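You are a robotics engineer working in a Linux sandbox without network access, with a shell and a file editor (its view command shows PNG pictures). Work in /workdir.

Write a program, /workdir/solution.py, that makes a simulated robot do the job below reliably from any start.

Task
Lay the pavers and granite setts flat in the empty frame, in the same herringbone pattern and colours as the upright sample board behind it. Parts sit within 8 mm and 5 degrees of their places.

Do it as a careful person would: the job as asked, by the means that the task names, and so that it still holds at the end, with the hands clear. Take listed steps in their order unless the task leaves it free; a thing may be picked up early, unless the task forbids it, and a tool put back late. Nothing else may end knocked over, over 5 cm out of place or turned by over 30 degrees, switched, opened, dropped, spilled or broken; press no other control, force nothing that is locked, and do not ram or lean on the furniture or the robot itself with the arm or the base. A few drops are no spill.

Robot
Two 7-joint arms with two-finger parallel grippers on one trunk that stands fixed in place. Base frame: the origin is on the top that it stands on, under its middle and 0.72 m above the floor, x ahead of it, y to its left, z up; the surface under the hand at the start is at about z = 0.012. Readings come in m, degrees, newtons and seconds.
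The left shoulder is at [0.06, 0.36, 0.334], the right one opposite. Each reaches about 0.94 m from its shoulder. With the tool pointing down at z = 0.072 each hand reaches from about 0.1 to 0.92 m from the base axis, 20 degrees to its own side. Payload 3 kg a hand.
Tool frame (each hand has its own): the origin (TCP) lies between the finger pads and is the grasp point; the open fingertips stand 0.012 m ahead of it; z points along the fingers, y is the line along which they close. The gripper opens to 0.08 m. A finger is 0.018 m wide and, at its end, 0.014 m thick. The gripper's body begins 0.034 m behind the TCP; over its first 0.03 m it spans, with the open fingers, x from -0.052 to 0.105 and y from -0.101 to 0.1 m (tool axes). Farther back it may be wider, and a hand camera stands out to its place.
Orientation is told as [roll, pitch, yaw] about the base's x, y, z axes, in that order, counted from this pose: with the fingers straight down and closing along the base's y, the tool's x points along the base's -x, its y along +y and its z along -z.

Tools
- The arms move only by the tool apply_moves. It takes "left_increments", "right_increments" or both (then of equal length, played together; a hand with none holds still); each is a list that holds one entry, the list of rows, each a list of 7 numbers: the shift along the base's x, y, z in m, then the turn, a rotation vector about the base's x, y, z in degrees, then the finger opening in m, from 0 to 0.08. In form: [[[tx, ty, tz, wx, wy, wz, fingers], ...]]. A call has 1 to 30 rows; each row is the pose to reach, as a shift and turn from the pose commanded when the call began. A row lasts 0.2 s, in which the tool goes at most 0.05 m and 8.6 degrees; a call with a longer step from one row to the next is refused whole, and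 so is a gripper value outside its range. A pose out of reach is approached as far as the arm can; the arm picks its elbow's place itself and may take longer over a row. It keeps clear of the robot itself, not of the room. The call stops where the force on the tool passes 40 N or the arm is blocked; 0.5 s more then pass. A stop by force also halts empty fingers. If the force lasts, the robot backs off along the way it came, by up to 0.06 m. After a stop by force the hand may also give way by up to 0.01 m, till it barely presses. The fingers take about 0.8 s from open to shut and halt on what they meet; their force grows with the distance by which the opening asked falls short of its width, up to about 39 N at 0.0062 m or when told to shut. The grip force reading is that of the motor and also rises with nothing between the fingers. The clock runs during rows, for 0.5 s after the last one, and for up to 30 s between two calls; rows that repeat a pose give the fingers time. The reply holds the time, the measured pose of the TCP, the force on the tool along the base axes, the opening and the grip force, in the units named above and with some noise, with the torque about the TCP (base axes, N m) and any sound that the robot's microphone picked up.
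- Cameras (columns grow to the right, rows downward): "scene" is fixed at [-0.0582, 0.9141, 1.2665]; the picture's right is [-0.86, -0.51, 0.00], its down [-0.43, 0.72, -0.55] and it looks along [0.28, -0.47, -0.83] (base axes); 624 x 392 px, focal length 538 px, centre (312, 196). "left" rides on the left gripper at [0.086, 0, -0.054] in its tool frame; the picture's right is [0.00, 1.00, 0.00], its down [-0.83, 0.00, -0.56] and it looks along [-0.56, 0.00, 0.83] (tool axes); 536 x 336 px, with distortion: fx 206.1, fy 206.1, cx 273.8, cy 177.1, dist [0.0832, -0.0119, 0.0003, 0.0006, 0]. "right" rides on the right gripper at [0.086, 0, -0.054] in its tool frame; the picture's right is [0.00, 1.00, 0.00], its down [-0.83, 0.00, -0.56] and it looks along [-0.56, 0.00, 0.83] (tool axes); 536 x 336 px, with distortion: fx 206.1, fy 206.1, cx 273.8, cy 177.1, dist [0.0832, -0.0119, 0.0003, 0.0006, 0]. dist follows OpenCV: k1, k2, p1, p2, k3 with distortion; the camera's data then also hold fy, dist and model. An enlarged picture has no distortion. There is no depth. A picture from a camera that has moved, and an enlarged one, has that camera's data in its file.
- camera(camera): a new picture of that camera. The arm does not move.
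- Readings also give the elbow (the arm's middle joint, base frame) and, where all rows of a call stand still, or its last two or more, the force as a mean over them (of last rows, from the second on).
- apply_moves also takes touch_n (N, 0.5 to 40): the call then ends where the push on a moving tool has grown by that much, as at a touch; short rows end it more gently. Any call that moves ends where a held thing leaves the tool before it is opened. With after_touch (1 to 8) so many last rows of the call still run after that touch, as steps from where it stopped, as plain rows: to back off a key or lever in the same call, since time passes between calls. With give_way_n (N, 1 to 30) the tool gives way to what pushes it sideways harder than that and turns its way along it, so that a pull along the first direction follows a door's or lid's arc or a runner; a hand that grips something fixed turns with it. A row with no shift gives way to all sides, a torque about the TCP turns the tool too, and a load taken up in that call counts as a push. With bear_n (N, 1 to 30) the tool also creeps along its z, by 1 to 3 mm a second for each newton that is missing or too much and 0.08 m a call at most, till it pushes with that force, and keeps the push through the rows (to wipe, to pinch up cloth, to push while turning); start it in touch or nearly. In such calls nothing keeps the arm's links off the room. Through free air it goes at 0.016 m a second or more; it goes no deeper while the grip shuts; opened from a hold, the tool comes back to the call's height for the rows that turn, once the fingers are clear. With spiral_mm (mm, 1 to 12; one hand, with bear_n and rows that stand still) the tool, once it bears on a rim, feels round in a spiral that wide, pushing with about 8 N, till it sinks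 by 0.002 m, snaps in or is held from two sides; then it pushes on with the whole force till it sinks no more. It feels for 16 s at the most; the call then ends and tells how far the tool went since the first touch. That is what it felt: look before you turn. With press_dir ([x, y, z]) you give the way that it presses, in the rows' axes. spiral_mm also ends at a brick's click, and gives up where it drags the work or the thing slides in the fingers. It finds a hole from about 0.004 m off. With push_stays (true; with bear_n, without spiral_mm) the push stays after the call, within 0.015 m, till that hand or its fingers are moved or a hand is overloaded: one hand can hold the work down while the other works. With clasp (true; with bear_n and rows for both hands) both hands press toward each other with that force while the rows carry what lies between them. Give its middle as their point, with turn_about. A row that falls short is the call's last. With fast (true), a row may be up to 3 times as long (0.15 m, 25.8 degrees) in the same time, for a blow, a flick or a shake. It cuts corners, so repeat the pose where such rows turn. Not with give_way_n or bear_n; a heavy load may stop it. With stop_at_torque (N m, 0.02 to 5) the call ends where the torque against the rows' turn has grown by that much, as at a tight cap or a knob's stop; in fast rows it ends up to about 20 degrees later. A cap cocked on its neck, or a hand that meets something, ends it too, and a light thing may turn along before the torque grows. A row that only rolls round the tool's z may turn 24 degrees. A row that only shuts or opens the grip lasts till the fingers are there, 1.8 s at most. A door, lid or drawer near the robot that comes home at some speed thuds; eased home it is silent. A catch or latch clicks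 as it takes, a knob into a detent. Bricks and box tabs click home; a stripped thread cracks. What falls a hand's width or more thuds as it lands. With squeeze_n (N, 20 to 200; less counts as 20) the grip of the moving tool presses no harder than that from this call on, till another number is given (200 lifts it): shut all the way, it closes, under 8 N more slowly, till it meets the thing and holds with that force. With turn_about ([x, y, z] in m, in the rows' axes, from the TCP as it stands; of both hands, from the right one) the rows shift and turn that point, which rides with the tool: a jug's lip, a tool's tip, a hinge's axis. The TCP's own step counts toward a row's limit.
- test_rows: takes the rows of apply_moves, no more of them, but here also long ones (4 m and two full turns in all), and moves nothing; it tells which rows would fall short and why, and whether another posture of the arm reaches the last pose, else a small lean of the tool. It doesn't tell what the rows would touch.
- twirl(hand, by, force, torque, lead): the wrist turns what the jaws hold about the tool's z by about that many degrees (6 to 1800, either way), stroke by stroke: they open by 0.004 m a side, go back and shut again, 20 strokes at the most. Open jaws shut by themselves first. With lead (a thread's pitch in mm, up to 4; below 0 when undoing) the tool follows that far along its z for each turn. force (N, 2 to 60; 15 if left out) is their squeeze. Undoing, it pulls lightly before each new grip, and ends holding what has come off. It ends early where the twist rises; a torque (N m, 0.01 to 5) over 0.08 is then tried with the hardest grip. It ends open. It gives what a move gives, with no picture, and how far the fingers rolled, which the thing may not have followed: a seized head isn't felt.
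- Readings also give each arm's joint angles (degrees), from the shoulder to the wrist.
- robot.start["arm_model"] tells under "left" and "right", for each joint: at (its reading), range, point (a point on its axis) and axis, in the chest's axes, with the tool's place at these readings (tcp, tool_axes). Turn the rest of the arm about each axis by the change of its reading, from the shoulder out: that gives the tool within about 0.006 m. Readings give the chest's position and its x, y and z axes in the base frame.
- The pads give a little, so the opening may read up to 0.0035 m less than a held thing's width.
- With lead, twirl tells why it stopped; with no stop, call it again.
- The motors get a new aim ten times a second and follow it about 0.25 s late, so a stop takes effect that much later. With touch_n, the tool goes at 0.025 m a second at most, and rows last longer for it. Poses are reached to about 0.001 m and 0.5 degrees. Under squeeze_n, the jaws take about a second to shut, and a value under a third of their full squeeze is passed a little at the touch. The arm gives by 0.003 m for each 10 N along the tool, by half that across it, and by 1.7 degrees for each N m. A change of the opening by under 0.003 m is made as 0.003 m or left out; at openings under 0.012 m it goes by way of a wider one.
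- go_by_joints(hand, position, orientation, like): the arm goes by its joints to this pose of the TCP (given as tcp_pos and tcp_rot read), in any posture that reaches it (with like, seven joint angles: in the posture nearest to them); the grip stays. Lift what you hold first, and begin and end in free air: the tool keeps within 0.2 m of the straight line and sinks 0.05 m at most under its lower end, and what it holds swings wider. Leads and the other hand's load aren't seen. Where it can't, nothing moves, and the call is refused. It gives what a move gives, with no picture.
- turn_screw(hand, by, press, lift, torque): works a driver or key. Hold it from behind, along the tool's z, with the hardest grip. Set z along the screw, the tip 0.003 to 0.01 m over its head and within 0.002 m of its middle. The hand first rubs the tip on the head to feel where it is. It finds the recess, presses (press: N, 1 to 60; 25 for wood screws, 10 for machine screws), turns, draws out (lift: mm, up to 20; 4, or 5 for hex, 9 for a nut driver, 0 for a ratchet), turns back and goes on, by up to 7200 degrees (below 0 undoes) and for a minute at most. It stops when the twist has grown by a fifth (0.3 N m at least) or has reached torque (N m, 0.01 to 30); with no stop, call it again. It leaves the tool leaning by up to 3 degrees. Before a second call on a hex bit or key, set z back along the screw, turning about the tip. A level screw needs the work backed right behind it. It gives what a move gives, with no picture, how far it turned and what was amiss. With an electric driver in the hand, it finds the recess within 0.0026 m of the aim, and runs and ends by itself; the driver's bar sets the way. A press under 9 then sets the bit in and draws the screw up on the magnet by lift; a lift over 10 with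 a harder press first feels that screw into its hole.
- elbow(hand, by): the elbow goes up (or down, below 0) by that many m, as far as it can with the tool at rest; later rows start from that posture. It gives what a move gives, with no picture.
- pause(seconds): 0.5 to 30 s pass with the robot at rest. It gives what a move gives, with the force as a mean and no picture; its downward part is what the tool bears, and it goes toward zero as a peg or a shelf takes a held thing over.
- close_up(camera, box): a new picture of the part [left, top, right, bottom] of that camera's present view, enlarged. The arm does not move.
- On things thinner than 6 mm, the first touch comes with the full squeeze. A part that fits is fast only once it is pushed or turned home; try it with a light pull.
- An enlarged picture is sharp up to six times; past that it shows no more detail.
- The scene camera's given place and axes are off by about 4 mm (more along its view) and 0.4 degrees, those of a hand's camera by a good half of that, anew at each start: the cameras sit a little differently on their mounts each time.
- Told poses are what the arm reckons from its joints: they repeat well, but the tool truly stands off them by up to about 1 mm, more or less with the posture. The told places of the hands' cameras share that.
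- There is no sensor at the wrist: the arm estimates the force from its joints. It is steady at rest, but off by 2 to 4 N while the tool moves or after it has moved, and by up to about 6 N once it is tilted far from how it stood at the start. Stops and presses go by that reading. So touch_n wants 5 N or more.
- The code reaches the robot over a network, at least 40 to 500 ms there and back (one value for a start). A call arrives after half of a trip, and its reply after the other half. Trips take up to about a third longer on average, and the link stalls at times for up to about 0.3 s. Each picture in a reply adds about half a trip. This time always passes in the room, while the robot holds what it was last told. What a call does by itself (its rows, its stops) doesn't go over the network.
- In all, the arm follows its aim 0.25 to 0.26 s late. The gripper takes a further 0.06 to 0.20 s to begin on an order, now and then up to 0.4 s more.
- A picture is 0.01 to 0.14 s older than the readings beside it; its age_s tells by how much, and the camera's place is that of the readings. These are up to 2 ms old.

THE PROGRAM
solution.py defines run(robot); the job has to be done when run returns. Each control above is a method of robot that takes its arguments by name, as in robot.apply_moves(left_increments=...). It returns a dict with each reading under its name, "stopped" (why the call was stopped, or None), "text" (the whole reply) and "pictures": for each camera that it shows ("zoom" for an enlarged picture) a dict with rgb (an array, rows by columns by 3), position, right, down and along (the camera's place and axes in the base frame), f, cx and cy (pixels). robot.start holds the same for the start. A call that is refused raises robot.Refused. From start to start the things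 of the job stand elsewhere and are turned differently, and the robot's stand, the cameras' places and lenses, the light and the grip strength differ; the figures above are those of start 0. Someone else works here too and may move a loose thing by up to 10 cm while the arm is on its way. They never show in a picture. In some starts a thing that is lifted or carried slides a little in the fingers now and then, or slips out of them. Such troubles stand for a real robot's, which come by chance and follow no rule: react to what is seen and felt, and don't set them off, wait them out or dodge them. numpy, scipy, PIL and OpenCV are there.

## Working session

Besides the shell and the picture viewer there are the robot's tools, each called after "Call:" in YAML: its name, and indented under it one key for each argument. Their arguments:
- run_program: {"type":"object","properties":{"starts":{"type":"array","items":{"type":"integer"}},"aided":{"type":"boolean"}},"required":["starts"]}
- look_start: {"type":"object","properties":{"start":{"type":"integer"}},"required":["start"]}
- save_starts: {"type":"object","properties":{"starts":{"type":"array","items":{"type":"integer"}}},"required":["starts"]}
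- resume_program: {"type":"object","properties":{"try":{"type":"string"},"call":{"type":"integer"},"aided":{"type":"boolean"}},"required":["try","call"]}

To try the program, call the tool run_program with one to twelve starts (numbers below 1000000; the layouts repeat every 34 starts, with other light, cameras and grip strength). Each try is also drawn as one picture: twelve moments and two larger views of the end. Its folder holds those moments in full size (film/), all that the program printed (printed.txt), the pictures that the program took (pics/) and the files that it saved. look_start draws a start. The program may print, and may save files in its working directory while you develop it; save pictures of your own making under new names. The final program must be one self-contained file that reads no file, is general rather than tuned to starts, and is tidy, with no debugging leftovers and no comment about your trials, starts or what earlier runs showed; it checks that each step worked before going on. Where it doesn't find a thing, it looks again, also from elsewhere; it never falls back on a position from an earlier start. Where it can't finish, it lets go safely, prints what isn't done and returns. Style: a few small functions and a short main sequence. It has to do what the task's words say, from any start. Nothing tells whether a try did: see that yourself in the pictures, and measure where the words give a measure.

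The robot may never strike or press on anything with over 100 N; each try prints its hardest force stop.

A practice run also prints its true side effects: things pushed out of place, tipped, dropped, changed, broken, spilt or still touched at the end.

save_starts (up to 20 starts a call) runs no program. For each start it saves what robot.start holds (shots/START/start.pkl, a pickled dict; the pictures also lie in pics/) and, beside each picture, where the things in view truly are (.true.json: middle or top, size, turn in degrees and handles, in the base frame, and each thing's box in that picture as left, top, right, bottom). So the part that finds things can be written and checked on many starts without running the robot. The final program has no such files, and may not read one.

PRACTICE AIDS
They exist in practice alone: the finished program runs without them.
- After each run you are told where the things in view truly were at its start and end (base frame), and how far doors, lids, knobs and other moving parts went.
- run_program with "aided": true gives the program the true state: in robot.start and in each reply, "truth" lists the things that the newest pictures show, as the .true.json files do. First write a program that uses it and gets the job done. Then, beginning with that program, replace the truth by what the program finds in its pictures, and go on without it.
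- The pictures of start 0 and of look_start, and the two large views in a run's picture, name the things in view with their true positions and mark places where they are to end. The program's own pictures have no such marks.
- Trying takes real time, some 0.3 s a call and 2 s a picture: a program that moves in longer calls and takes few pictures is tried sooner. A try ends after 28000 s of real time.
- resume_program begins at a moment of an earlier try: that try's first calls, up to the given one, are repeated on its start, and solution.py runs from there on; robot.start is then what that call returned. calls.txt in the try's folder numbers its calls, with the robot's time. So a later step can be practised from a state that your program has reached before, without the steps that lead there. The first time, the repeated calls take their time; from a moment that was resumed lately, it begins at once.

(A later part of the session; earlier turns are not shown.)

View /workdir/tmp/s042.png

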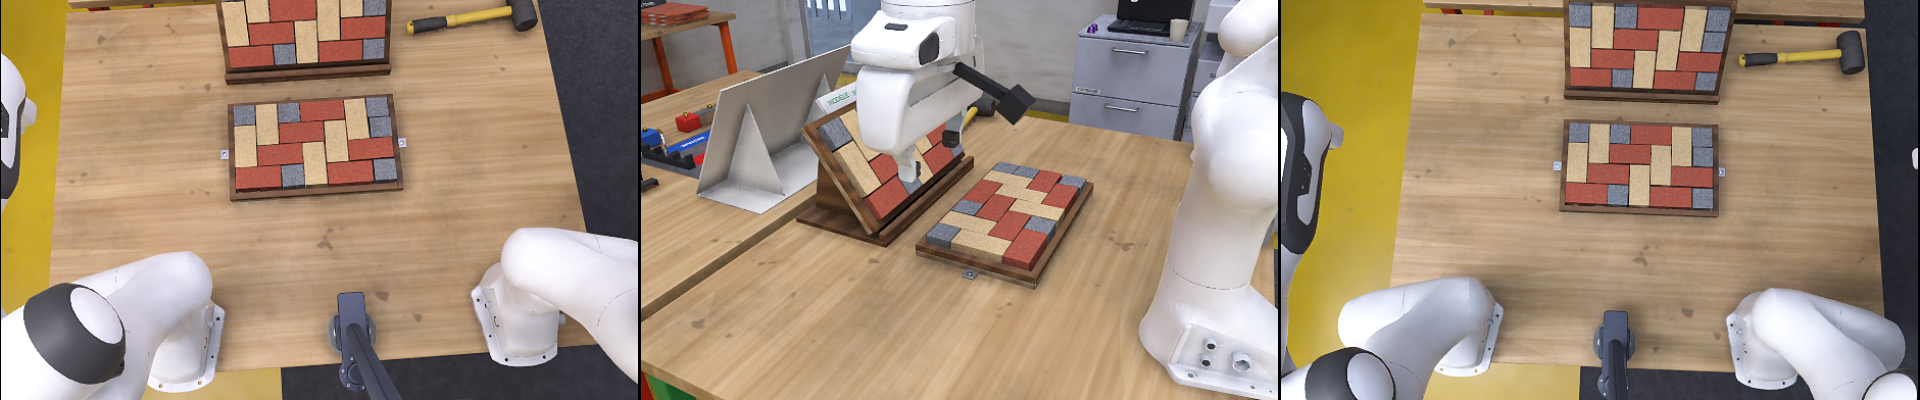

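```bash
cd /workdir && python3 dev/build.py final && cp solution.py tmp/final_c.py && python3 -m py_compile solution.py && awk 'length>120' solution.py | wc -l; grep -nE 'log\(|#D|truth|open\(|TRUTH|dump' solution.py; python3 -m pyflakes solution.py 2>&1 | head; sed -n 1,420p solution.py
```

```text
965 lines
0
132:        r, g, b = np.log(picture["rgb"].astype(np.float32) + 8).transpose(2, 0, 1)
186:        edges = [np.log((s + 0.005) / (s + 0.15)) for s in steps]
266:    return np.log((step + 0.005) / (step + 0.15) * (0.15 + 0.85 * looks_like(part.kind, core))) @ weights
python3.13: No module named pyflakes
"""Lays pavers and setts in the frame, in the pattern of the sample board.

A pose is [x, y, z, roll, pitch, yaw] in metres and degrees. In a hand's own axes,
x points away from its camera, y along the line of the jaws and z up the fingers.
"""
import itertools
from collections import Counter, namedtuple

import cv2
import numpy as np
from scipy.ndimage import gaussian_filter1d
from scipy.optimize import least_squares, linear_sum_assignment, minimize
from scipy.spatial.transform import Rotation

LONG, WIDE, THICK = 0.102, 0.05, 0.03
SIZES = {"red": (LONG, WIDE, THICK), "beige": (LONG, WIDE, THICK), "grey": (WIDE, WIDE, THICK)}
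GRID, CELL = (4, 7), 0.052
OPENING = np.multiply(GRID, CELL)
RIM, RIM_TOP, BED = 0.014, 0.026, 0.012
BOARD = np.array([0.256, 0, 0.137, 0, -55, 0])  # about where the sample's face stands, seen from the frame
SNUG, SNUG_SHIFT, RIM_GAP = (0.9846, 0.9885), (0.0008, 0.0005), 0.0024  # how closely the parts are set
TIP, DEPTH = 0.0125, 0.017  # how far the fingertips reach past the TCP, and down a gripped part's sides
FLAT = np.array([0.004, 0.004, 0, 0, 0, 4])  # how widely the pose of a lying part is sought
ANYHOW = np.array([0.03, 0.03, 0.012, 15, 15, 60])  # and that of one which has fallen
UP, SIDES = np.array([0, 0, 1.0]), np.array([[1, 0, 0], [0, 1, 0], [-1, 0, 0], [0, -1, 0]])


# ---------------------------------------------------------------- geometry

def turn(pose):
    return Rotation.from_euler("xyz", pose[3:], degrees=True)


def at(x=0.0, y=0.0, z=0.0, roll=0.0, pitch=0.0, yaw=0.0):
    return np.array([x, y, z, roll, pitch, yaw], float)


def placed(pose, points):
    return pose[:3] + points @ turn(pose).as_matrix().T


def local(pose, points):
    return (points - pose[:3]) @ turn(pose).as_matrix()


def compose(base, pose):
    return np.r_[placed(base, pose[:3]), (turn(base) * turn(pose)).as_euler("xyz", degrees=True)]


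def relative(base, pose):
    return np.r_[local(base, pose[:3]), (turn(base).inv() * turn(pose)).as_euler("xyz", degrees=True)]


def lattice(*ticks):
    return np.array(list(itertools.product(*ticks)), float)


class Box:
    def __init__(self, kind, size, pose):
        self.kind, self.size, self.pose = kind, np.array(size, float), np.array(pose, float)

    def points(self, count=(5, 3, 2), share=1.0):
        return placed(self.pose, lattice(*(np.linspace(-0.5, 0.5, n) for n in count)) * self.size * share)

    def moved(self, pose):
        return Box(self.kind, self.size, pose)

    def flat(self):
        return not self.pose[3:5].any()

    def on_edge(self):
        return self.size[2] > THICK

    def twins(self):
        """The yaws by which the box can be turned without looking different."""
        return range(0, 360, 90 if self.size[0] == self.size[1] else 180)

    def distance(self, points):
        out = abs(local(self.pose, points)) - self.size / 2
        return np.linalg.norm(np.maximum(out, 0), axis=-1) + np.minimum(out.max(-1), 0)

    def hides(self, eye, points):
        eye, half = local(self.pose, eye), self.size / 2 - 0.001
        cuts = np.sort(np.array([-half - eye, half - eye])[:, None] / (local(self.pose, points) - eye + 1e-12), 0)
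        enter, leave = cuts[0].max(-1), cuts[1].min(-1)
        return (enter < leave) & (enter < 1) & (leave > 0)


class Frame:
    """The frame, with its pose on the table under the middle of the bed."""

    def __init__(self, pose):
        self.pose = pose

    def rims(self):
        x, y = (OPENING + RIM) / 2
        return [Box("rim", size, compose(self.pose, at(side * dx, side * dy, RIM_TOP / 2))) for side in (-1, 1)
                for dx, dy, size in ((x, 0, (RIM, 2 * y + RIM, RIM_TOP)), (0, y, (2 * x + RIM, RIM, RIM_TOP)))]

    def edges(self, only_bed):
        """The edges of the rim's walls in short pieces: rows of start, end and the wall's normal."""
        rows = []
        for out in SIDES:
            for grown, height, normal, side in ((0, BED + 0.0015, -out, -UP), (0, RIM_TOP, -out, UP),
                                                (2 * RIM, RIM_TOP, out, UP)):
                size = np.r_[OPENING + grown, 0]
                along = np.cross(normal, side) * size
                ticks = np.linspace(-0.48, 0.48, round(abs(along).max() / 0.025))
                ends = out * size / 2 + UP * height + np.outer(ticks, along)
                rows += [[*a, *b, *normal] for a, b in zip(ends, ends[1:])]
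        return np.array([row for row in rows if row[2] < RIM_TOP or not only_bed])


def fingers(hand, width, margin=0.0):
    """The boxes of the two finger ends and of the wider parts above them."""
    return [Box("finger", np.add(size, 2 * margin), compose(hand, at(0, side * (width / 2 + out), z)))
            for side in (-1, 1) for size, out, z in (((0.018, 0.014, 0.02), 0.007, -0.002),
                                                     ((0.022, 0.03, 0.04), 0.019, 0.028))]


# ---------------------------------------------------------------- seeing

class View:
    """A hand camera's picture as lightness, warmth and greenness relative to the wooden table."""

    def __init__(self, picture, mount, bias, own):
        self.mount, self.own = mount, own
        self.axes = np.array([picture[k] for k in ("right", "down", "along")], float)
        self.place = picture["position"] - bias
        f, cx, cy = (picture[k] for k in ("f", "cx", "cy"))
        self.lens = np.array([[f, 0, cx - 0.5], [0, f, cy - 0.5], [0, 0, 1]])
        r, g, b = np.log(picture["rgb"].astype(np.float32) + 8).transpose(2, 0, 1)
        image = np.dstack([(r + g + b) / 3, r - b, 2 * g - r - b])
        wood = (image[..., 1] > 0.2) & (image[..., 1] < 0.7) & (abs(image[..., 2]) < 0.2)
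        self.image = image - np.median(image[wood], axis=0)

    def eye(self):
        return self.place + self.mount[:3] @ self.axes

    def matrix(self):
        fix = Rotation.from_rotvec(self.mount[3:]).as_matrix()
        return self.lens @ fix @ np.c_[self.axes, -self.axes @ self.eye()]

    def project(self, points):
        matrix = self.matrix()
        rays = points @ matrix[:, :3].T + matrix[:, 3]
        return rays[..., :2] / np.maximum(rays[..., 2:], 1e-3)

    def sample(self, pixels):
        table = pixels.reshape(-1, pixels.shape[-2], 2).astype(np.float32)
        colours = cv2.remap(self.image, table, None, cv2.INTER_LINEAR, borderMode=cv2.BORDER_REPLICATE)
        return colours.reshape(*pixels.shape[:-1], 3)

    def sees(self, points, blockers):
        pixels = self.project(points)
        clear = ((pixels > 4) & (pixels < np.subtract(self.image.shape[1::-1], 5))).all(-1)
        for box in [*self.own, *blockers]:
            clear &= ~box.hides(self.eye(), points)
        return clear


def looks_like(kind, colours):
    light, warm, green = np.moveaxis(colours, -1, 0)
    if kind == "red":
        return (green < -0.3) & (warm > 0.15)
    if kind == "grey":
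        return (warm < -0.25) & (green < -0.04) & (abs(light + 0.2) < 0.58)
    if kind == "beige":
        washed_out = (light > 0.05) & (abs(warm + 0.2) < 0.22) & (abs(green - 0.07) < 0.2)
        return washed_out | (light > -0.2) & (abs(warm + 0.1) < 0.2) & (abs(green - 0.04) < 0.12)
    return abs(warm) < 0.3


def rectangles(view, centre, reach, sizes, step=0.002):
    """Level rectangles of the given colours and sizes at the height of centre: (score, kind, pose), best first."""
    n, rim = int(reach / step) + 30, 30
    mean, slope = np.full(11, 1 / 11, np.float32), np.float32([-0.5, -0.5, 0, 0.5, 0.5])
    found = []
    for yaw in range(-45, 45, 5):
        axes = turn(at(yaw=yaw)).as_matrix()
        grid = np.c_[axes[:, :2] * step, centre - axes @ [n * step, n * step, 0]]
        plan = cv2.warpPerspective(view.image, view.matrix() @ np.r_[grid, [[0, 0, 1]]], (2 * n + 1,) * 2,
                                   flags=cv2.WARP_INVERSE_MAP | cv2.INTER_LINEAR, borderMode=cv2.BORDER_REPLICATE)
        steps = [np.sqrt(cv2.sepFilter2D(plan, -1, *kernels) ** 2 @ np.float32([1, 1, 2]))
                 for kernels in ((slope, mean), (mean, slope))]
        edges = [np.log((s + 0.005) / (s + 0.15)) for s in steps]
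        for kind, size in sizes.items():
            tint = looks_like(kind, cv2.blur(plan, (3, 3))).astype(np.float32)
            for a, b in {(size[0], size[1]), (size[1], size[0])}:
                outline = [np.roll(edges[axis], (-round(side * across / step), -round(t * along / step)),
                                   (1 - axis, axis))
                           for axis, (across, along) in enumerate(((a, b), (b, a))) for side in (-0.5, 0.5)
                           for t in (np.arange(round(along / 0.025)) + 0.5) / round(along / 0.025) - 0.5]
                cover = cv2.blur(tint, (int(a / step - 3) | 1, int(b / step - 3) | 1))
                score = np.exp(np.mean(outline, 0)) * cover ** 2
                peaks = (score == cv2.dilate(score, np.ones((9, 9)))) & (score > 0.35)
                found += [(score[row, col], kind, at(*grid @ [col, row, 1], yaw=yaw + 90 * (a != size[0])))
                          for row, col in np.argwhere(peaks[rim:-rim, rim:-rim]) + rim]
    best = []
    for candidate in sorted(found, key=lambda f: -f[0]):
        if all(np.linalg.norm((candidate[2] - other[2])[:3]) > 0.03 for other in best):
            best.append(candidate)
    return best


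def trace(view, frame, edges, reach):
    """Seeks the frame's visible edges in the picture. Gives their middles, normals and lines (nan if not found)."""
    a, b = placed(frame.pose, edges[:, :3]), placed(frame.pose, edges[:, 3:6])
    span = np.linalg.norm(view.eye() - a, axis=1)
    facing = (turn(frame.pose).apply(edges[:, 6:9]) * (view.eye() - a)).sum(1) / span
    keep = (facing > 0.25) & view.sees(a, frame.rims()) & view.sees(b, frame.rims())
    if not keep.any():
        return np.zeros((0, 3)), np.zeros((0, 2)), np.zeros(0)
    edges, a, b = edges[keep], view.project(a[keep]), view.project(b[keep])
    normal = (b - a) @ [[0, -1], [1, 0]] / np.linalg.norm(b - a, axis=1, keepdims=True)
    radius = np.clip(reach * view.lens[0, 0] / span[keep, None], 1.5, 12)
    offsets = np.arange(-16, 16.1, 0.5)
    strip = np.linspace(a, b, 16, axis=1)[:, :, None] + normal[:, None, None] * offsets[:, None]
    slope = gaussian_filter1d(view.sample(strip).mean(1), 1.6, axis=1, order=1)
    darkening = np.where(slope[..., 0] > 0, 0, np.sqrt(slope ** 2 @ [4, 4, 8]))
    low, mid, high = darkening[:, :-2], darkening[:, 1:-1], darkening[:, 2:]
    shift = offsets[1:-1] + 0.25 * (high - low) / (2 * mid - high - low + 1e-9)
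    rank = np.where((mid > low) & (mid >= high) & (abs(shift) < 1.5 * radius), mid * np.exp(-(shift / radius) ** 2), 0)
    shift = np.where(rank.max(1) > 0.015, shift[np.arange(len(rank)), rank.argmax(1)], np.nan)
    middles = (edges[:, :3] + edges[:, 3:6]) / 2
    return middles, normal, (view.project(placed(frame.pose, middles)) * normal).sum(1) + shift


def fit(frame, views, spread, reaches, only_bed, mount_spread=(0,) * 6):
    """Fits the frame's pose, and the camera's mount if asked, to the pictures. Gives the share of edges that agree."""
    spread, edges = np.r_[spread, mount_spread], frame.edges(only_bed)
    start, mount, free = frame.pose, views[0].mount.copy(), spread > 0

    def misses(change):
        full = np.zeros(12)
        full[free] = change * spread[free]
        frame.pose = compose(start, full[:6])
        views[0].mount[:] = mount + full[6:]
        return np.concatenate([(view.project(placed(frame.pose, middles)) * normal).sum(1) - line
                               for view, (middles, normal, line) in zip(views, traces)])

    change = np.zeros(free.sum())
    for reach in reaches:
        traces = [trace(view, frame, edges, reach) for view in views]
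        soft = 200 * reach
        change = least_squares(lambda c: np.r_[np.arcsinh(np.nan_to_num(misses(c)) / soft) * soft / 0.4, c],
                               change, loss="soft_l1", xtol=1e-3, ftol=1e-3).x
        agree = abs(misses(change)) < 1
    return agree.sum() / max(len(agree), 6)


def border(size, offsets):
    """Points by the outline of a box's top, by half side, place along it and offset outward."""
    along = np.linspace(-0.44, 0.44, 10).reshape(2, 5, 1, 1)
    return np.concatenate([(out + UP) * size / 2 + along * np.cross(out, UP) * size + np.outer(offsets, out)
                           for out in SIDES])


def likeness(view, part, poses, blur, weights):
    """How well the picture shows the outline and the colour of the part's top at each pose, as a logarithm."""
    points = border(part.size, [-0.009, -0.0015 - blur, 0.0005 + blur])
    turns = Rotation.from_euler("xyz", poses[:, 3:], degrees=True).as_matrix()
    colours = view.sample(view.project(points.reshape(-1, 3) @ turns.transpose(0, 2, 1) + poses[:, None, :3]))
    core, inside, outside = np.moveaxis(colours.reshape(len(poses), *points.shape).mean(2), 2, 0)
    step = np.sqrt((outside - inside) ** 2 @ [1, 1, 2])
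    return np.log((step + 0.005) / (step + 0.15) * (0.15 + 0.85 * looks_like(part.kind, core))) @ weights


def seek(part, views, spread, blockers=(), count=500):
    """Moves the part to where it best matches the pictures, by ever finer trials. Gives that match, 0 to 1."""
    edge, beside = placed(part.pose, border(part.size, [0, 0.001])[:, 2]).swapaxes(0, 1)
    sharpness = [np.linalg.norm(view.project(beside) - view.project(edge), axis=1) for view in views]
    weights = np.add([view.sees(edge, blockers) for view in views], 0.02) * sharpness
    poses, rng = part.pose[None], np.random.default_rng(0)
    for scale in np.geomspace(1, 0.0003 / spread[0], 8):
        poses = np.r_[poses, rng.choice(poses, count) + rng.normal(size=(count, 6)) * spread * scale]
        blur = min(0.3 * spread[0] * scale, 0.004)
        scores = sum(likeness(view, part, poses, blur, w) for view, w in zip(views, weights / weights.sum()))
        scores -= sum(200 * np.maximum(0.012 - box.distance(poses[:, :3]), 0) for box in blockers)
        poses = poses[np.argsort(-scores)[:count // 25]]
    part.pose = np.median(poses[:5], 0)
    return np.exp(scores.max())


def grain(view, size, pose):
    """The fine mottling that the picture shows on the top of a part at this pose."""
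    x, y = np.meshgrid(*[np.arange(0.004, side - 0.004, 0.001) - side / 2 for side in size[:2]])
    light = view.sample(view.project(placed(pose, np.dstack([x, y, 0 * x + size[2] / 2]))))[..., 0]
    fine = cv2.GaussianBlur(light, (0, 0), 0.8) - cv2.GaussianBlur(light, (0, 0), 3)
    fine = np.tanh(fine / (2 * np.median(abs(fine)) + 1e-6))
    return fine / (np.linalg.norm(fine) + 1e-6)


def follow(view, size, pose, known_grain):
    """Finds where a part with this grain has slid to between the jaws. Gives its pose."""
    def slid(step):
        return compose(pose, at(step[0] / 1000, 0, step[1] / 1000, pitch=step[2]))

    def mismatch(step):
        return -(grain(view, size, slid(step)) * known_grain).sum() + 0.004 * np.linalg.norm(step)

    rough = min(lattice(np.arange(-7.5, 8, 1.5), np.arange(-15, 2, 1.5), np.arange(-20, 21, 2.5)), key=mismatch)
    best = minimize(mismatch, rough, method="Nelder-Mead",
                    options={"initial_simplex": rough + np.eye(4, 3), "xatol": 0.05, "fatol": 0.001})
    return slid(best.x)


# ---------------------------------------------------------------- moving

class Arm:
    def __init__(self, robot, name):
        self.robot, self.name, self.side = robot, name, 1 if name == "left" else -1
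        self.mount, self.bias = np.zeros(6), np.zeros(3)
        self.home = at(0.36, 0.6 * self.side, 0.35)
        self.read(robot.start)
        self.aim, self.opening = self.pose, 0.08

    def unwound(self, pose):
        """The pose with its yaw in the range that this wrist can turn through."""
        middle = -60 * self.side
        return np.r_[pose[:5], (pose[5] - middle + 180) % 360 - 180 + middle]

    def strain(self, pose):
        """How awkward the pose is for this arm: twisted, folded or stretched."""
        span = np.linalg.norm(compose(pose, at(z=0.21))[:2] - (0.06, 0.36 * self.side))
        twist = (self.unwound(pose)[5] + 60 * self.side) / 120
        return twist ** 2 + 4 * abs(span - 0.5) + 100 * max(0.31 - span, 0) + 400 * max(span - 0.8, 0)

    def read(self, reply):
        self.pose = self.unwound(np.r_[reply[self.name + "_tcp_pos"] - self.bias, reply[self.name + "_tcp_rot"]])
        self.width = reply[self.name + "_width"]

    def path(self, poses, stride, swing):
        poses, path = [self.aim, *map(self.unwound, poses)], []
        for a, b in zip(poses, poses[1:]):
            count = max(np.linalg.norm((b - a)[:3]) / stride, np.linalg.norm((b - a)[3:]) / swing)
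            path += list(np.linspace(a, b, int(count) + 2)[1:])
        return path

    def rows(self, path):
        rows = [np.r_[(pose - self.aim)[:3], (turn(pose) * turn(self.aim).inv()).as_rotvec(degrees=True), self.opening]
                for pose in path]
        return {self.name + "_increments": [np.array(rows).tolist()]}

    def reaches(self, *poses):
        return "fall short" not in self.robot.test_rows(**self.rows(self.path(poses, 2, 80)))["text"]

    def move(self, *poses, opening=None, stride=0.04, **options):
        """Goes through the poses and tells whether the hand arrived."""
        self.opening = self.opening if opening is None else min(opening, 0.08)
        path = self.path(poses, stride, 7.5)
        for first in range(0, len(path), 22):
            leg = path[first:first + 22]
            reply = self.robot.apply_moves(**self.rows(leg + leg[-1:]), **options)
            self.read(reply)
            miss = (abs(self.pose - leg[-1]) / (0.0015, 0.0015, 0.0015, 1, 1, 1)).max()
            self.aim = self.pose if reply["stopped"] or miss > 1 else 0.8 * leg[-1] + 0.2 * self.pose
            if reply["stopped"] or miss > 7:
                return False
        return miss < 2

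    def lift(self, height=0.13):
        """Raises the hand straight up or, where the arm is too folded for that, along the fingers."""
        if not self.move(np.r_[self.aim[:2], max(self.aim[2], height), self.aim[3:]]):
            self.move(compose(self.aim, at(z=0.06)))

    def rest(self):
        """Takes up the home pose with the elbow in its usual place."""
        try:
            self.read(self.robot.go_by_joints(hand=self.name, position=self.home[:3].tolist(), orientation=[0, 0, 0],
                                              like=[-35, -35, 0, 145, 0, 70, 0]))
            self.aim = self.pose
        except self.robot.Refused:
            self.move(self.home)

    def release(self):
        """Opens the jaws a little; if something stops them, slightly higher up."""
        opening = self.width + 0.008
        return any(self.move(self.aim + at(z=rise), opening=opening) for rise in (0, 0.002, 0.002))

    def set_down(self):
        """Lowers what the hand may still hold till it touches, and lets go."""
        self.read(self.robot.pause(seconds=1))
        if self.opening == 0 and self.width > 0.025:
            self.move(np.r_[self.aim[:2], 0.02, self.aim[3:]], stride=0.002, touch_n=8)
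            self.release()

    def holds(self, part):
        return self.opening == 0 and abs(self.width - part.size[1]) < 0.004

    def look(self):
        reply = self.robot.close_up(camera=self.name, box=[0, 0, 536, 336])
        return View(reply["pictures"]["zoom"], self.mount, self.bias, fingers(self.pose, self.width, 0.004))


# ---------------------------------------------------------------- what is known of the table

def read_board(view, frame):
    """Finds the sample behind the frame. Gives its pose and the places in the frame, or None."""
    cells = lattice(np.arange(GRID[0]) - (GRID[0] - 1) / 2, np.arange(GRID[1]) - (GRID[1] - 1) / 2, [0]) * CELL
    patch = lattice(*[np.linspace(-0.0235, 0.0235, 7)] * 2, [0])

    def shares(pose):
        colours = view.sample(view.project(placed(pose, cells[:, None] + patch)))
        return np.array([looks_like(kind, colours).mean(1) for kind in SIZES])

    def joint(a, b):
        """How dark a line runs between two cells."""
        across = (b - a) / CELL
        ticks = lattice(np.linspace(-0.01, 0.01, 21), np.linspace(-0.015, 0.015, 9))
        strip = (a + b) / 2 + ticks @ [across, across[[1, 0, 2]]]
        light = view.sample(view.project(placed(board, strip)))[:, 0].reshape(21, 9).mean(1)
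        return np.median(light) - light.min()

    near = np.arange(-0.04, 0.041, 0.004)
    board = max((compose(frame.pose, BOARD + at(*shift)) for shift in lattice(near, 2 * near)),
                key=lambda pose: shares(pose).max(0).sum())
    if shares(board).max(0).min() < 0.4:
        return None
    kinds = np.array(list(SIZES))[shares(board).argmax(0)]
```

```bash
cd /workdir && sed -n 420,700p solution.py
```

```text
    kinds = np.array(list(SIZES))[shares(board).argmax(0)]
    places = [Box("grey", SIZES["grey"], at(*cell[:2], BED + THICK / 2)) for cell in cells[kinds == "grey"]]
    for kind in ("red", "beige"):
        odd = np.round((cells - cells[0]).sum(1) / CELL) % 2 == 1
        first, second = cells[(kinds == kind) & odd], cells[(kinds == kind) & ~odd]
        cost = np.array([[joint(a, b) if np.linalg.norm(a - b) < 1.1 * CELL else 100 for b in second] for a in first])
        if len(first) != len(second) or cost[linear_sum_assignment(cost)].sum() >= 100:
            return None
        for a, b in zip(first, second[linear_sum_assignment(cost)[1]]):
            pose = at(*(a + b)[:2] / 2, BED + THICK / 2, yaw=90 * np.isclose(a[0], b[0]))
            places.append(Box(kind, SIZES[kind], pose))
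    return board, places


def offset(part, pose):
    """The part's pose in the axes of another pose, with its yaw taken the nearest way round."""
    off, period = relative(pose, part.pose), part.twins()[1]
    off[5] = (off[5] + period / 2) % period - period / 2
    return off


def clearance(points, boxes):
    return min([box.distance(points).min() for box in boxes], default=1.0)


def apart(boxes, part):
    """The boxes that don't take up the same spot as the part."""
    return [box for box in boxes if box.distance(part.pose[:3]) > -0.005]


class Site:
    def __init__(self, frame, board, places):
        self.frame, self.places, self.parts, self.tried = frame, places, [], []
        ledge = at(*relative(frame.pose, board)[:2] + [0.025, 0], 0.025)
        self.board = [Box("board", (0.29, 0.396, 0.05), compose(board, at(0.037, 0, -0.025))),
                      Box("board", (0.2, 0.4, 0.05), compose(frame.pose, ledge))]
        self.lugs = [Box("lug", (0.026, 0.024, 0.014), compose(frame.pose, at(y=side * (OPENING[1] / 2 + RIM + 0.01))))
                     for side in (-1, 1)]

    def obstacles(self, without=None):
        return self.board + self.lugs + self.frame.rims() + [part for part in self.parts if part is not without]

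    def near(self, part):
        """What a hand at this part could run into."""
        table = Box("table", (3, 3, 0.1), at(z=-0.05))
        return [table] + [box for box in self.obstacles(part) if box.distance(part.pose[:3]) < 0.16]

    def goal(self, place):
        """Where a part is put: a little toward the far left corner, to leave room for the last ones."""
        limit = (OPENING - np.ptp(place.points(), axis=0)[:2]) / 2 - RIM_GAP
        snug = np.clip(place.pose[:2] * SNUG + SNUG_SHIFT, -limit, limit)
        return compose(self.frame.pose, np.r_[snug, place.pose[2:]])

    def filler(self, place):
        """The part that sits in this place, if any."""
        pose = compose(self.frame.pose, place.pose)
        for part in self.parts:
            off = offset(part, pose)
            if part.kind == place.kind and np.linalg.norm(off[:3]) < 0.006 and abs(off[3:]).max() < 3.5:
                return part
        return None

    def empty(self):
        return [place for place in self.places if not self.filler(place)]

    def loose(self):
        laid = [self.filler(place) for place in self.places]
        return [part for part in self.parts if part not in laid]

    def missing(self):
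        """The kind of each part that the pattern needs and that hasn't been found."""
        needed, found = (Counter(box.kind for box in boxes) for boxes in (self.places, self.parts))
        return list((needed - found).elements())

    def due(self):
        """The empty places that have no other empty one on their far or left side."""
        def follows(place, other):
            touching = np.ptp(place.points(), axis=0)[:2] / 2 + np.ptp(other.points(), axis=0)[:2] / 2
            return (abs((other.pose - place.pose)[:2] - 0.006 * np.eye(2)) < touching).all(1).any()

        empty = self.empty()
        return [place for place in empty if not any(follows(place, other) for other in empty if other is not place)]

    def framed(self, point):
        return (abs(local(self.frame.pose, point)[:2]) < OPENING / 2).all()

    def observe(self, views, centre, reach):
        """Checks the known parts around centre against the pictures and adds those that are new in the last one."""
        def in_sight(part):
            seen = views[-1].sees(part.points()[1::2], apart(self.obstacles(), part)).mean() > 0.75
            return seen and abs(part.pose[:2] - centre[:2]).max() < reach

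        known = [part for part in self.parts if in_sight(part)]
        fresh = [Box(kind, SIZES[kind], pose - at(z=THICK / 2)) for level in (0, BED)
                 for _, kind, pose in rectangles(views[-1], np.r_[centre[:2], level + THICK], reach, SIZES)
                 if self.framed(pose[:3]) == (level == BED)]
        self.parts = [part for part in self.parts if part not in known]
        tall = [part for part in known if not part.flat()]
        scores = {part: seek(part, views, FLAT, self.obstacles() + apart(tall, part)) + 0.1 * (part in known)
                  for part in known + list(filter(in_sight, fresh))}
        for part in sorted(scores, key=scores.get, reverse=True):
            doubtful = self.framed(part.pose[:3]) and part.kind not in self.missing()  # bare bed can look like a paver
            if scores[part] > (0.66 if doubtful else 0.52) and clearance(part.points(share=0.7), self.obstacles()) > 0:
                self.parts.append(part)

    def search(self, views, centre):
        """Looks around centre for missing parts that lean on something, lie on top of it or stand on edge."""
        for kind in set(self.missing()):
            guesses = [Box(kind, np.take(SIZES[kind], axes), at(*centre[:2], 0.04)) for axes in ([0, 1, 2], [0, 2, 1])]
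            scores = [seek(part, views, ANYHOW, self.near(part), 10000) for part in guesses]
            if max(scores) > 0.52:
                self.parts.append(guesses[np.argmax(scores)])


# ---------------------------------------------------------------- planning

Grip = namedtuple("Grip", "action cost hand opening part_in_hand")


def tip_points(hand, opening):
    return np.concatenate([tip.points((7, 7, 2)) for tip in fingers(hand, opening)[::2]])


def body_points(hand):
    bar = Box("body", (0.066, 0.204, 0.03), compose(hand, at(z=0.049)))
    camera = Box("body", (0.157, 0.05, 0.03), compose(hand, at(-0.0265, 0, 0.049)))
    wrist = Box("body", (0.1, 0.1, 0.16), compose(hand, at(z=0.165))).points((4, 4, 9))
    return np.concatenate([wrist, *(box.points((9, 11, 2)) for box in [bar, camera, *fingers(hand, 0.06)[1::2]])])


def finger_gaps(hand, half_width, obstacles):
    """How far from the part each finger should come down, to stay between it and its neighbours."""
    steps, gaps = np.arange(0.0005, 0.0285, 0.0005), []
    for side in (1, -1):
        sweep = lattice(side * (half_width + steps), np.linspace(-0.011, 0.011, 9), [-TIP, 0])
        points = placed(hand, sweep[:, [1, 0, 2]])
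        blocked = np.any([box.distance(points).reshape(len(steps), -1).min(1) < 0.0005 for box in obstacles], 0)
        gaps.append(((steps[blocked].min() if blocked.any() else steps[-1]) - 0.014) / 2)
    return np.array(gaps)


def hand_poses(site, part, yaws, depths):
    """Poses of the hand over the part that keep its body clear: (cost, pose, the part's pose in the hand)."""
    obstacles = site.near(part)
    for yaw, shift, depth, tilt in lattice(yaws, (0, -0.12, 0.12, -0.24, 0.24), depths, (0, -15, 15, -27, 30, 38)):
        on_part = at(shift * part.size[1 if yaw % 180 else 0], 0, part.size[2] / 2 + TIP - depth, pitch=tilt)
        hand = compose(compose(part.pose, at(yaw=yaw)), on_part)
        room = clearance(body_points(hand), obstacles + [part])
        if room > 0.003:
            cost = (shift / 0.25) ** 2 + (depths[0] - depth) / 0.002 + abs(hand[3:5]).sum() / 10 + (room < 0.008)
            yield cost, hand, relative(compose(at(yaw=yaw), on_part), at())


def grips(site, part, goal):
    """The ways to take a part between the fingers."""
    obstacles, found = site.near(part), []
    for cost, hand, part_in_hand in hand_poses(site, part, part.twins(), (DEPTH, 0.012)):
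        gaps = finger_gaps(hand, part.size[1] / 2, obstacles)
        if gaps.min() >= 0.0015:
            cost += (max(0.005 - gaps.min(), 0) / 0.002) ** 2
            centred = compose(hand, at(y=(gaps[0] - gaps[1]) / 2))
            found.append(Grip(carry, cost, centred, part.size[1] + gaps.sum(), part_in_hand))
    return found


def presses(site, part):
    """The ways to set the fingertips on top of a part, to drag it. Tilted ones tend to skid."""
    return [Grip(drag, cost + abs(part_in_hand[3:5]).sum() / 3, hand, 0.014, part_in_hand)
            for cost, hand, part_in_hand in hand_poses(site, part, range(0, 360, 45), [0])]


def pushes(site, part, goal):
    """The ways to ease a part home: from a free side where it sticks out of its place, or else from on top."""
    found = presses(site, part)
    for yaw, side in itertools.product(range(0, 360, 90), (-1, 1)):
        across, along = np.roll(part.size[:2], yaw // 90)
        beside = compose(at(yaw=yaw), at(side * (across / 2 + 0.009), 0, THICK / 2 + TIP - 0.01))
        hand, opening = compose(compose(part.pose, beside), at(side * 0.004)), along - 0.036
        tips = tip_points(hand, opening)
        sticks_out = (side * local(compose(goal, beside), tips)[:, 0]).max() - 0.013
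        if sticks_out > 0.002 and clearance(np.r_[tips, body_points(hand)], site.near(part)) > 0.0015:
            found.append(Grip(shove, -4 - 500 * sticks_out, hand, opening, relative(beside, at())))
    return found


def rakes(site, part, goal):
    """The ways to move a part aside: from on top, or with the back of a finger behind it."""
    found = presses(site, part)
    for cost, hand, part_in_hand in hand_poses(site, part, range(0, 360, 90), [0.012]):
        ahead = local(hand, goal[:3])[1]
        behind = at(y=np.sign(ahead) * (local(hand, part.points())[:, 1].max() + 0.025))
        hand = compose(hand, -behind)
        if abs(ahead) > 0.015 and clearance(np.r_[tip_points(hand, 0.014), body_points(hand)], site.near(part)) > 0.003:
            found.append(Grip(rake, cost + 1.5, hand, 0.014, part_in_hand + behind))
    return found


def alike(grip, other):
    return grip.action is other.action and abs(relative(grip.part_in_hand, other.part_in_hand)[3:]).max() < 1


def holding_pose(part_pose, part_in_hand):
    return compose(part_pose, relative(part_in_hand, at()))


def backed(hand, distance=0.09):
    return compose(hand, at(z=distance))


def route(site, start, goal):
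    """Waypoints to the goal along the lane between the robot and the board."""
    lane = site.frame.pose[0] + np.array([-0.05, 0.05])
    return [np.r_[np.clip(pose[0], *lane), pose[1:]] for pose in (start, goal)] + [goal]


def over(site, hand, part, part_in_hand):
    """The hand's pose raised so that the held part clears all that lies about."""
    top = max([BED + THICK] + [other.points()[:, 2].max() for other in site.parts])
    return hand + at(z=top + 0.024 + part.size[2] / 2 - compose(hand, part_in_hand)[2])


def headroom(site, part, hand):
    """How far above this pose the hand has to stay, so as not to touch the part's new neighbours."""
    points = np.r_[tip_points(hand, part.size[1]), tip_points(hand, part.size[1] + 0.01), body_points(hand)]
    near = [box for box in site.obstacles(part) if box.distance(points).min() < 0.03]
    return next((z for z in np.arange(0.001, 0.03, 0.0005) if clearance(points + [0, 0, z], near) > 0.0025), 0.03)


def layings(site):
    """The moves (part, goal) that fill a place which is due and clear."""
    loose, goals = site.loose(), [place.moved(site.goal(place)) for place in site.due()]
    return [(part, goal.pose) for goal in goals for part in loose if part.kind == goal.kind and part.flat()
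            and clearance(goal.points((9, 5, 3)), [other for other in loose if other is not part]) > 0.003]


def nudges(site):
    """The moves of parts that lie on the bed nearly in their place."""
    offsets = [(part, goal, offset(part, goal)) for part, goal in layings(site)]
    return [(part, np.r_[goal[:5], part.pose[5] - off[5]]) for part, goal, off in offsets
            if site.framed(part.pose[:3]) and np.linalg.norm(off[:2]) < 0.025 and abs(off[5]) < 25]


def clearings(site):
    """The moves that take a part which is askew or in the way to a free spot on the table."""
    def room(part, spot):
        needed = Box(part.kind, (part.size[0], 0.14 if part.on_edge() else WIDE, part.size[2]), spot)
        free = clearance(needed.points((9, 9, 2)), site.obstacles(part))
        return min(free, 0.03) - 0.02 * np.linalg.norm((spot - part.pose)[:2])

    wanted = [part for part in site.loose() if part.kind in [place.kind for place in site.due()]]
    grid, moves = lattice(np.arange(-0.15, 0.1, 0.04), np.arange(-0.44, 0.45, 0.04), (0, 90)), []
    for part in site.loose():
        others = [other for other in wanted if other is not part]
        if not part.flat() or site.framed(part.pose[:3]) or clearance(part.points(), others) < 0.022:
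            spots = [compose(site.frame.pose, at(x, y, part.size[2] / 2, yaw=yaw)) for x, y, yaw in grid]
            spots = sorted((spot for spot in spots if not site.framed(spot[:3])), key=lambda spot: -room(part, spot))
            moves += [(part, spot) for spot in spots[:4] if room(part, spot) > 0]
    return moves


def shifts(site):
    """The moves that slide a part which can't be gripped to where the hand has more room."""
    bases = [Box("base", (0.4, 0.4, 1), at(0.06, y)) for y in (-0.36, 0.36)]
    back = Box("back", (0.2, 3, 1), compose(site.frame.pose, at(BOARD[0] + 0.1)))

    def room(part, step):
        points, near = part.points((15, 8, 3)), site.near(part)[1:]
        way = [clearance(points + step[:3] * t, near) for t in np.linspace(0, 1, 9)]
        far = clearance((part.pose + step)[None, :3], [*bases, back, *site.board]) - 0.08
        if min(way) < min(way[0] - 0.0005, 0.003):
            return -1
        return min(way[-1], 0.03) + min(far, 0) - 0.05 * np.linalg.norm(step)

    steps = [at(*step) for step in lattice(*[np.arange(-0.06, 0.061, 0.02)] * 2)]
    kinds = [place.kind for place in site.due()]
    best = [(part, max(steps, key=lambda step: room(part, step))) for part in site.loose()
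            if part.kind in kinds or site.framed(part.pose[:3]) or not part.flat()]
    return [(part, part.pose + step) for part, step in best if np.linalg.norm(step) > 0.01]


def choose(site, arms, moves, ways):
```

```bash
cd /workdir && sed -n 700,965p solution.py
```

```text
def choose(site, arms, moves, ways):
    """The easiest of the moves that a hand can make in one of these ways: (arm, part, grip, goal), or None."""
    options, found = [], {part: ways(site, part, goal) for part, goal in dict(moves).items()}
    for (part, goal), arm in itertools.product(moves, arms):
        tried = [grip for other, spot, grip in site.tried if other is arm and part.distance(spot) < 0]
        for grip in found[part]:
            repeats = sum(alike(other, grip) for other in tried)
            cost = grip.cost + arm.strain(grip.hand) + 3 * repeats - 3 * site.framed(part.pose[:3])
            options.append((cost, arm, part, grip, goal))
    for cost, arm, part, grip, goal in sorted(options, key=lambda option: option[0]):
        if cost > 40:
            break
        park(site, [other for other in arms if other is not arm])
        there = [*route(site, arm.aim, backed(grip.hand)), grip.hand]
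        if not arm.reaches(*there):
            continue
        carried = grip.action is carry
        ends = [compose(goal, at(yaw=yaw)) for yaw in (part.twins() if carried else [0])]
        for end in sorted(ends, key=lambda end: abs(holding_pose(end, grip.part_in_hand)[5] + 30 * arm.side)):
            hand = holding_pose(end, grip.part_in_hand)
            onward = [there[-2], *route(site, there[-2], backed(hand))] if carried else []
            room = 0.027 - headroom(site, part, hand) if carried else clearance(body_points(hand), site.obstacles(part))
            if room > 0.003 and arm.reaches(*there, *onward, hand):
                return arm, part, grip, end
    return None


# ---------------------------------------------------------------- steps

def park(site, arms):
    for arm in arms:
        if np.linalg.norm((arm.aim - arm.home)[:3]) > 0.01:
            arm.move(*route(site, arm.aim, arm.home), opening=0.08)
            arm.rest()


def approach(site, arm, part, grip, goal, ways):
    """Goes over the part and looks at it again. Gives the grip as it fits now, or None."""
    site.tried.append((arm, part.pose[:3], grip))
    arrived = arm.move(*route(site, arm.aim, backed(grip.hand)), opening=0.07)
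    site.observe([arm.look()], part.pose[:3], 0.11)
    same = [other for other in (ways(site, part, goal) if arrived and part in site.parts else []) if alike(other, grip)]
    return min(same, key=lambda other: other.cost + 50 * np.linalg.norm((other.hand - grip.hand)[:3]), default=None)


def take(site, arm, part, grip):
    """Grips the part and lifts it. Gives its pose in the hand and its grain, or None."""
    above = backed(grip.hand, DEPTH + 0.009)
    if arm.move(above, opening=grip.opening) and arm.move(grip.hand, stride=0.003, touch_n=8):
        arm.move(grip.hand, opening=0)
        view, part.pose = arm.look(), compose(arm.pose, grip.part_in_hand)
        if arm.holds(part):
            site.parts.remove(part)
            arm.move(backed(grip.hand, 0.03), over(site, backed(grip.hand, 0.05), part, grip.part_in_hand))
            return grip.part_in_hand, grain(view, part.size, part.pose)
        arm.move(arm.aim, opening=grip.opening)
    return None


def roomiest(box, obstacles, limit=0.008):
    """The small level shift that takes the box well clear of its neighbours."""
    points = box.points((15, 8, 2))
    near = [other for other in obstacles if other.distance(points).min() < 2 * limit]
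    steps = lattice(*[np.linspace(-limit, limit, 17)] * 2, [0])
    return at(*min(steps, key=lambda s: s @ s * 200 + sum(np.exp(-o.distance(points + s).min() / 0.001) for o in near)))


def lower(site, arm, part, part_in_hand, goal):
    """Lowers the part beside its neighbours, pushes them home and goes as deep as the fingers allow."""
    hand = holding_pose(goal, part_in_hand)
    aside, rise = roomiest(part.moved(goal), site.parts), headroom(site, part, hand)
    level = hand + at(z=max(RIM_TOP + 0.003 - BED, rise))
    if arm.move(over(site, hand, part, part_in_hand) + aside, hand + aside + at(z=THICK + 0.008), touch_n=12):
        arm.move(level + aside, level - np.clip(aside, -0.001, 0.001), stride=0.0035, touch_n=12)
    if arm.holds(part) and arm.pose[2] < level[2] + 0.002:
        arm.move(level, hand + at(z=rise), stride=0.0035, touch_n=12)
    return np.linalg.norm((arm.pose - hand)[:2]) < 0.003 and (arm.pose - hand)[2] < max(rise + 0.002, 0.008)


def put(site, arm, part, load, goal):
    """Carries the held part to the goal, allowing for a slide in the fingers. Tells whether it got there."""
    part_in_hand, known_grain = load
    start, end = (over(site, hand, part, part_in_hand) for hand in (arm.aim, holding_pose(goal, part_in_hand)))
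    if not (arm.holds(part) and arm.move(start, *(route(site, start, end) if abs(start - end)[1] > 0.03 else [end]))):
        return False
    pose = follow(arm.look(), part.size, compose(arm.pose, part_in_hand), known_grain)
    return lower(site, arm, part, relative(arm.pose, pose), goal)


def topple(arm):
    """Tips the part that stands between the open fingers over onto its face."""
    arm.move(arm.aim + at(z=0.002), opening=0.08)
    arc = [compose(arm.aim, at(0, y, z)) for y, z in ((0.024, 0), (0.04, 0.012), (0.056, 0.017))]
    arm.move(*arc, stride=0.003, touch_n=15)


def carry(site, arm, part, grip, goal):
    """Takes the part to the goal, or back to where it was if it won't go down there."""
    origin, load = part.pose, take(site, arm, part, grip)
    for pose in (goal, goal, origin) if load else ():
        if put(site, arm, part, load, pose) and arm.holds(part) and arm.release():
            part.pose = pose
            site.parts.append(part)
            if part.on_edge() and pose is goal:
                topple(arm)
            return
    arm.set_down()


def drag(site, arm, part, grip, goal):
    """Sets the fingertips on the part, presses lightly and slides it to the goal."""
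    step = (arm.unwound(holding_pose(goal, grip.part_in_hand)) - arm.unwound(grip.hand)) * (1, 1, 0, 0, 0, 1)
    step[5] = (step[5] + 180) % 360 - 180
    if arm.move(backed(grip.hand, 0.008), opening=grip.opening):
        if not arm.move(backed(grip.hand, -0.006), stride=0.001, touch_n=6):
            top, press, stride = arm.aim, at(z=-0.002), max(np.linalg.norm(step[:2]) / 15, 0.001)
            arm.move(top + press, top + press + step, top + step, stride=stride, touch_n=20)
            part.pose = part.pose + (arm.pose - top) * (1, 1, 0, 0, 0, 1)


def shove(site, arm, part, grip, goal):
    """Comes down beside the part and pushes it square to the goal."""
    if arm.move(backed(grip.hand, 0.016), opening=grip.opening) and arm.move(grip.hand, stride=0.002, touch_n=8):
        if arm.move(holding_pose(goal, grip.part_in_hand), stride=0.001, touch_n=12):
            part.pose = goal
        arm.move(grip.hand)


def rake(site, arm, part, grip, goal):
    """Pushes the part toward the goal, as far as that lies straight ahead of the finger."""
    line = turn(grip.hand).apply([0, 1, 0])
    shove(site, arm, part, grip, part.pose + at(*line * (line @ (goal - part.pose)[:3])))


def check(site, arm, centre, expected):
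    """Lifts the hand and looks at centre; if an expected part is gone, from other sides too."""
    arm.lift()
    views = []
    for dx, yaw in ((0, None), (0.03, 0), (0, -90), (-0.02, 45)):
        pose = np.r_[centre[:2] + (dx, 0), arm.aim[2:] if yaw is None else (0.16, 0, 0, yaw * arm.side)]
        way = route(site, arm.aim, pose) if np.linalg.norm(pose - arm.aim) > 0.02 else [pose]
        if clearance(body_points(pose), site.board) > 0.01 and arm.reaches(*way):
            arm.move(*way, opening=0.08)
            views.append(arm.look())
            site.observe(views, centre, 0.13)
            if expected <= set(site.parts):
                return
    if views:
        site.search(views, centre)


def survey(site, arms, lean):
    """Looks into the frame and, unless that is full, over the table around it."""
    x, y = site.frame.pose[:2]
    for arm in arms:
        park(site, [other for other in arms if other is not arm])
        for dx, dy, pitch in ((0.03, 0, 10), (-0.02, 0.08, 35), (-0.02, 0.36, 25), (0.1, 0.36, 10)):
            pose = at(x + dx, y + dy * arm.side, 0.27, pitch=pitch, yaw=-lean * arm.side)
            arm.move(*route(site, arm.aim, pose), opening=0.08)
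            view = arm.look()
            site.observe([view], view.eye() - view.axes[2] * view.eye()[2] / view.axes[2, 2], 0.24)
            if not site.empty():
                return


def find_frame(arm):
    for y, yaw in ((0, 0), (0.15, 0), (-0.15, 0), (0, 45)):
        arm.move(at(0.42, y, 0.33, pitch=15, yaw=-yaw * arm.side))
        view = arm.look()
        for _, _, pose in rectangles(view, np.array([0.42, y, BED]), 0.25, {"bed": OPENING})[:3]:
            frame = Frame(at(*pose[:2], yaw=(pose[5] + 90) % 180 - 90))
            agree = fit(frame, [view], (0.01, 0.01, 0.01, 0, 0, 5), (0.012, 0.006, 0.003), True)
            if agree > 0.6:
                return Frame(frame.pose * (1, 1, 0, 0, 0, 1))
    return None


def calibrate(arm, frame):
    """Finds how the camera sits on this hand, from views of the empty frame."""
    views = []
    for x, y, z, yaw in ((-0.04, 0, 0.2, 0), (-0.02, -0.14, 0.11, 0), (-0.02, 0.14, 0.11, 0),
                         (0, 0.06, 0.13, -90), (0, -0.07, 0.18, 45)):
        arm.move(at(*frame.pose[:2] + (x, y * arm.side), z, yaw=yaw * arm.side))
        views.append(arm.look())
    start, spread, fits = frame.pose, np.array([0.001, 0.001, 0.0025, 0.002, 0.002, 0.002]), []
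    for guess in np.random.normal(size=(6, 6)) * spread:
        frame.pose, arm.mount[:] = start, guess
        fit(frame, views, 2 * FLAT, (0.012, 0.006, 0.003) * 3, True, spread)
        fits.append((fit(frame, views, 2 * FLAT, (0.003, 0.002), False, spread), frame.pose, arm.mount.copy()))
    agree, frame.pose, arm.mount[:] = max(fits, key=lambda found: found[0])
    return agree > 0.85


def set_up(arms):
    """Finds the frame, calibrates both cameras and reads the sample. Gives the site, or None."""
    for arm in arms:
        arm.move(np.r_[arm.aim[0] - 0.03, arm.aim[1], 0.37, 0, 0, 0])
    for arm in arms:
        arm.rest()
    frame, sample = find_frame(arms[0]), None
    for arm in arms if frame else []:
        seen = frame if arm is arms[0] else Frame(frame.pose)
        if not any(calibrate(arm, seen) for _ in range(3)):
            return None
        arm.bias = (seen.pose - frame.pose)[:3]
        arm.aim = arm.aim - at(*arm.bias)
        for y in (0, 0.08, -0.08):
            if not sample:
                arm.move(at(*frame.pose[:2] + (0.05, y), 0.32, pitch=-32))
                sample = read_board(arm.look(), frame)
        arm.move(np.r_[arm.aim[:2], arm.home[2:]], arm.home)
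        arm.rest()
    return Site(frame, *sample) if sample else None


def work(site, arms):
    """Makes the most useful move that is possible now. Tells whether there was one."""
    for moves, ways in ((nudges, pushes), (layings, grips), (clearings, grips), (shifts, rakes)):
        choice = choose(site, arms, moves(site), ways)
        if choice:
            arm, part, grip, goal = choice
            expected, origin = set(site.parts), part.pose
            grip = approach(site, arm, part, grip, goal, ways)
            if grip:
                grip.action(site, arm, part, grip, goal)
            check(site, arm, arm.aim, expected)
            for spot in (origin, goal) if grip else ():
                if site.framed(spot[:3]) and np.linalg.norm((spot - arm.aim)[:2]) > 0.1:
                    check(site, arm, spot, set(site.parts))
            return True
    return False


def worthwhile(counts, patience):
    """Whether places are still empty, and their number has fallen within the last turns."""
    return counts[-1] > 0 and len(counts) - np.argmin(counts) < patience


def pave(site, arms):
    """Works and inspects in turn till every place is filled, or nothing helps any more."""
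    survey(site, arms, 0)
    rounds, leans = [len(site.empty())], itertools.cycle((0, 30, -20, 60))
    while worthwhile(rounds, 5):
        turns = [len(site.empty())]
        while worthwhile(turns, 10) and work(site, arms):
            turns.append(len(site.empty()))
        survey(site, arms, next(leans))
        rounds.append(len(site.empty()))


def run(robot):
    arms = [Arm(robot, "right"), Arm(robot, "left")]
    site = set_up(arms)
    if not site:
        print("Nothing is laid: the frame or the sample board could not be made out.")
        return
    try:
        pave(site, arms)
    except robot.Refused as reason:
        print("Stopped:", reason)
        for arm in arms:
            arm.set_down()
            arm.lift()
    park(site, arms)
    empty = [place.kind for place in site.empty()]
    print("Not laid: " + ", ".join(empty) if empty else "All parts are laid.")
```

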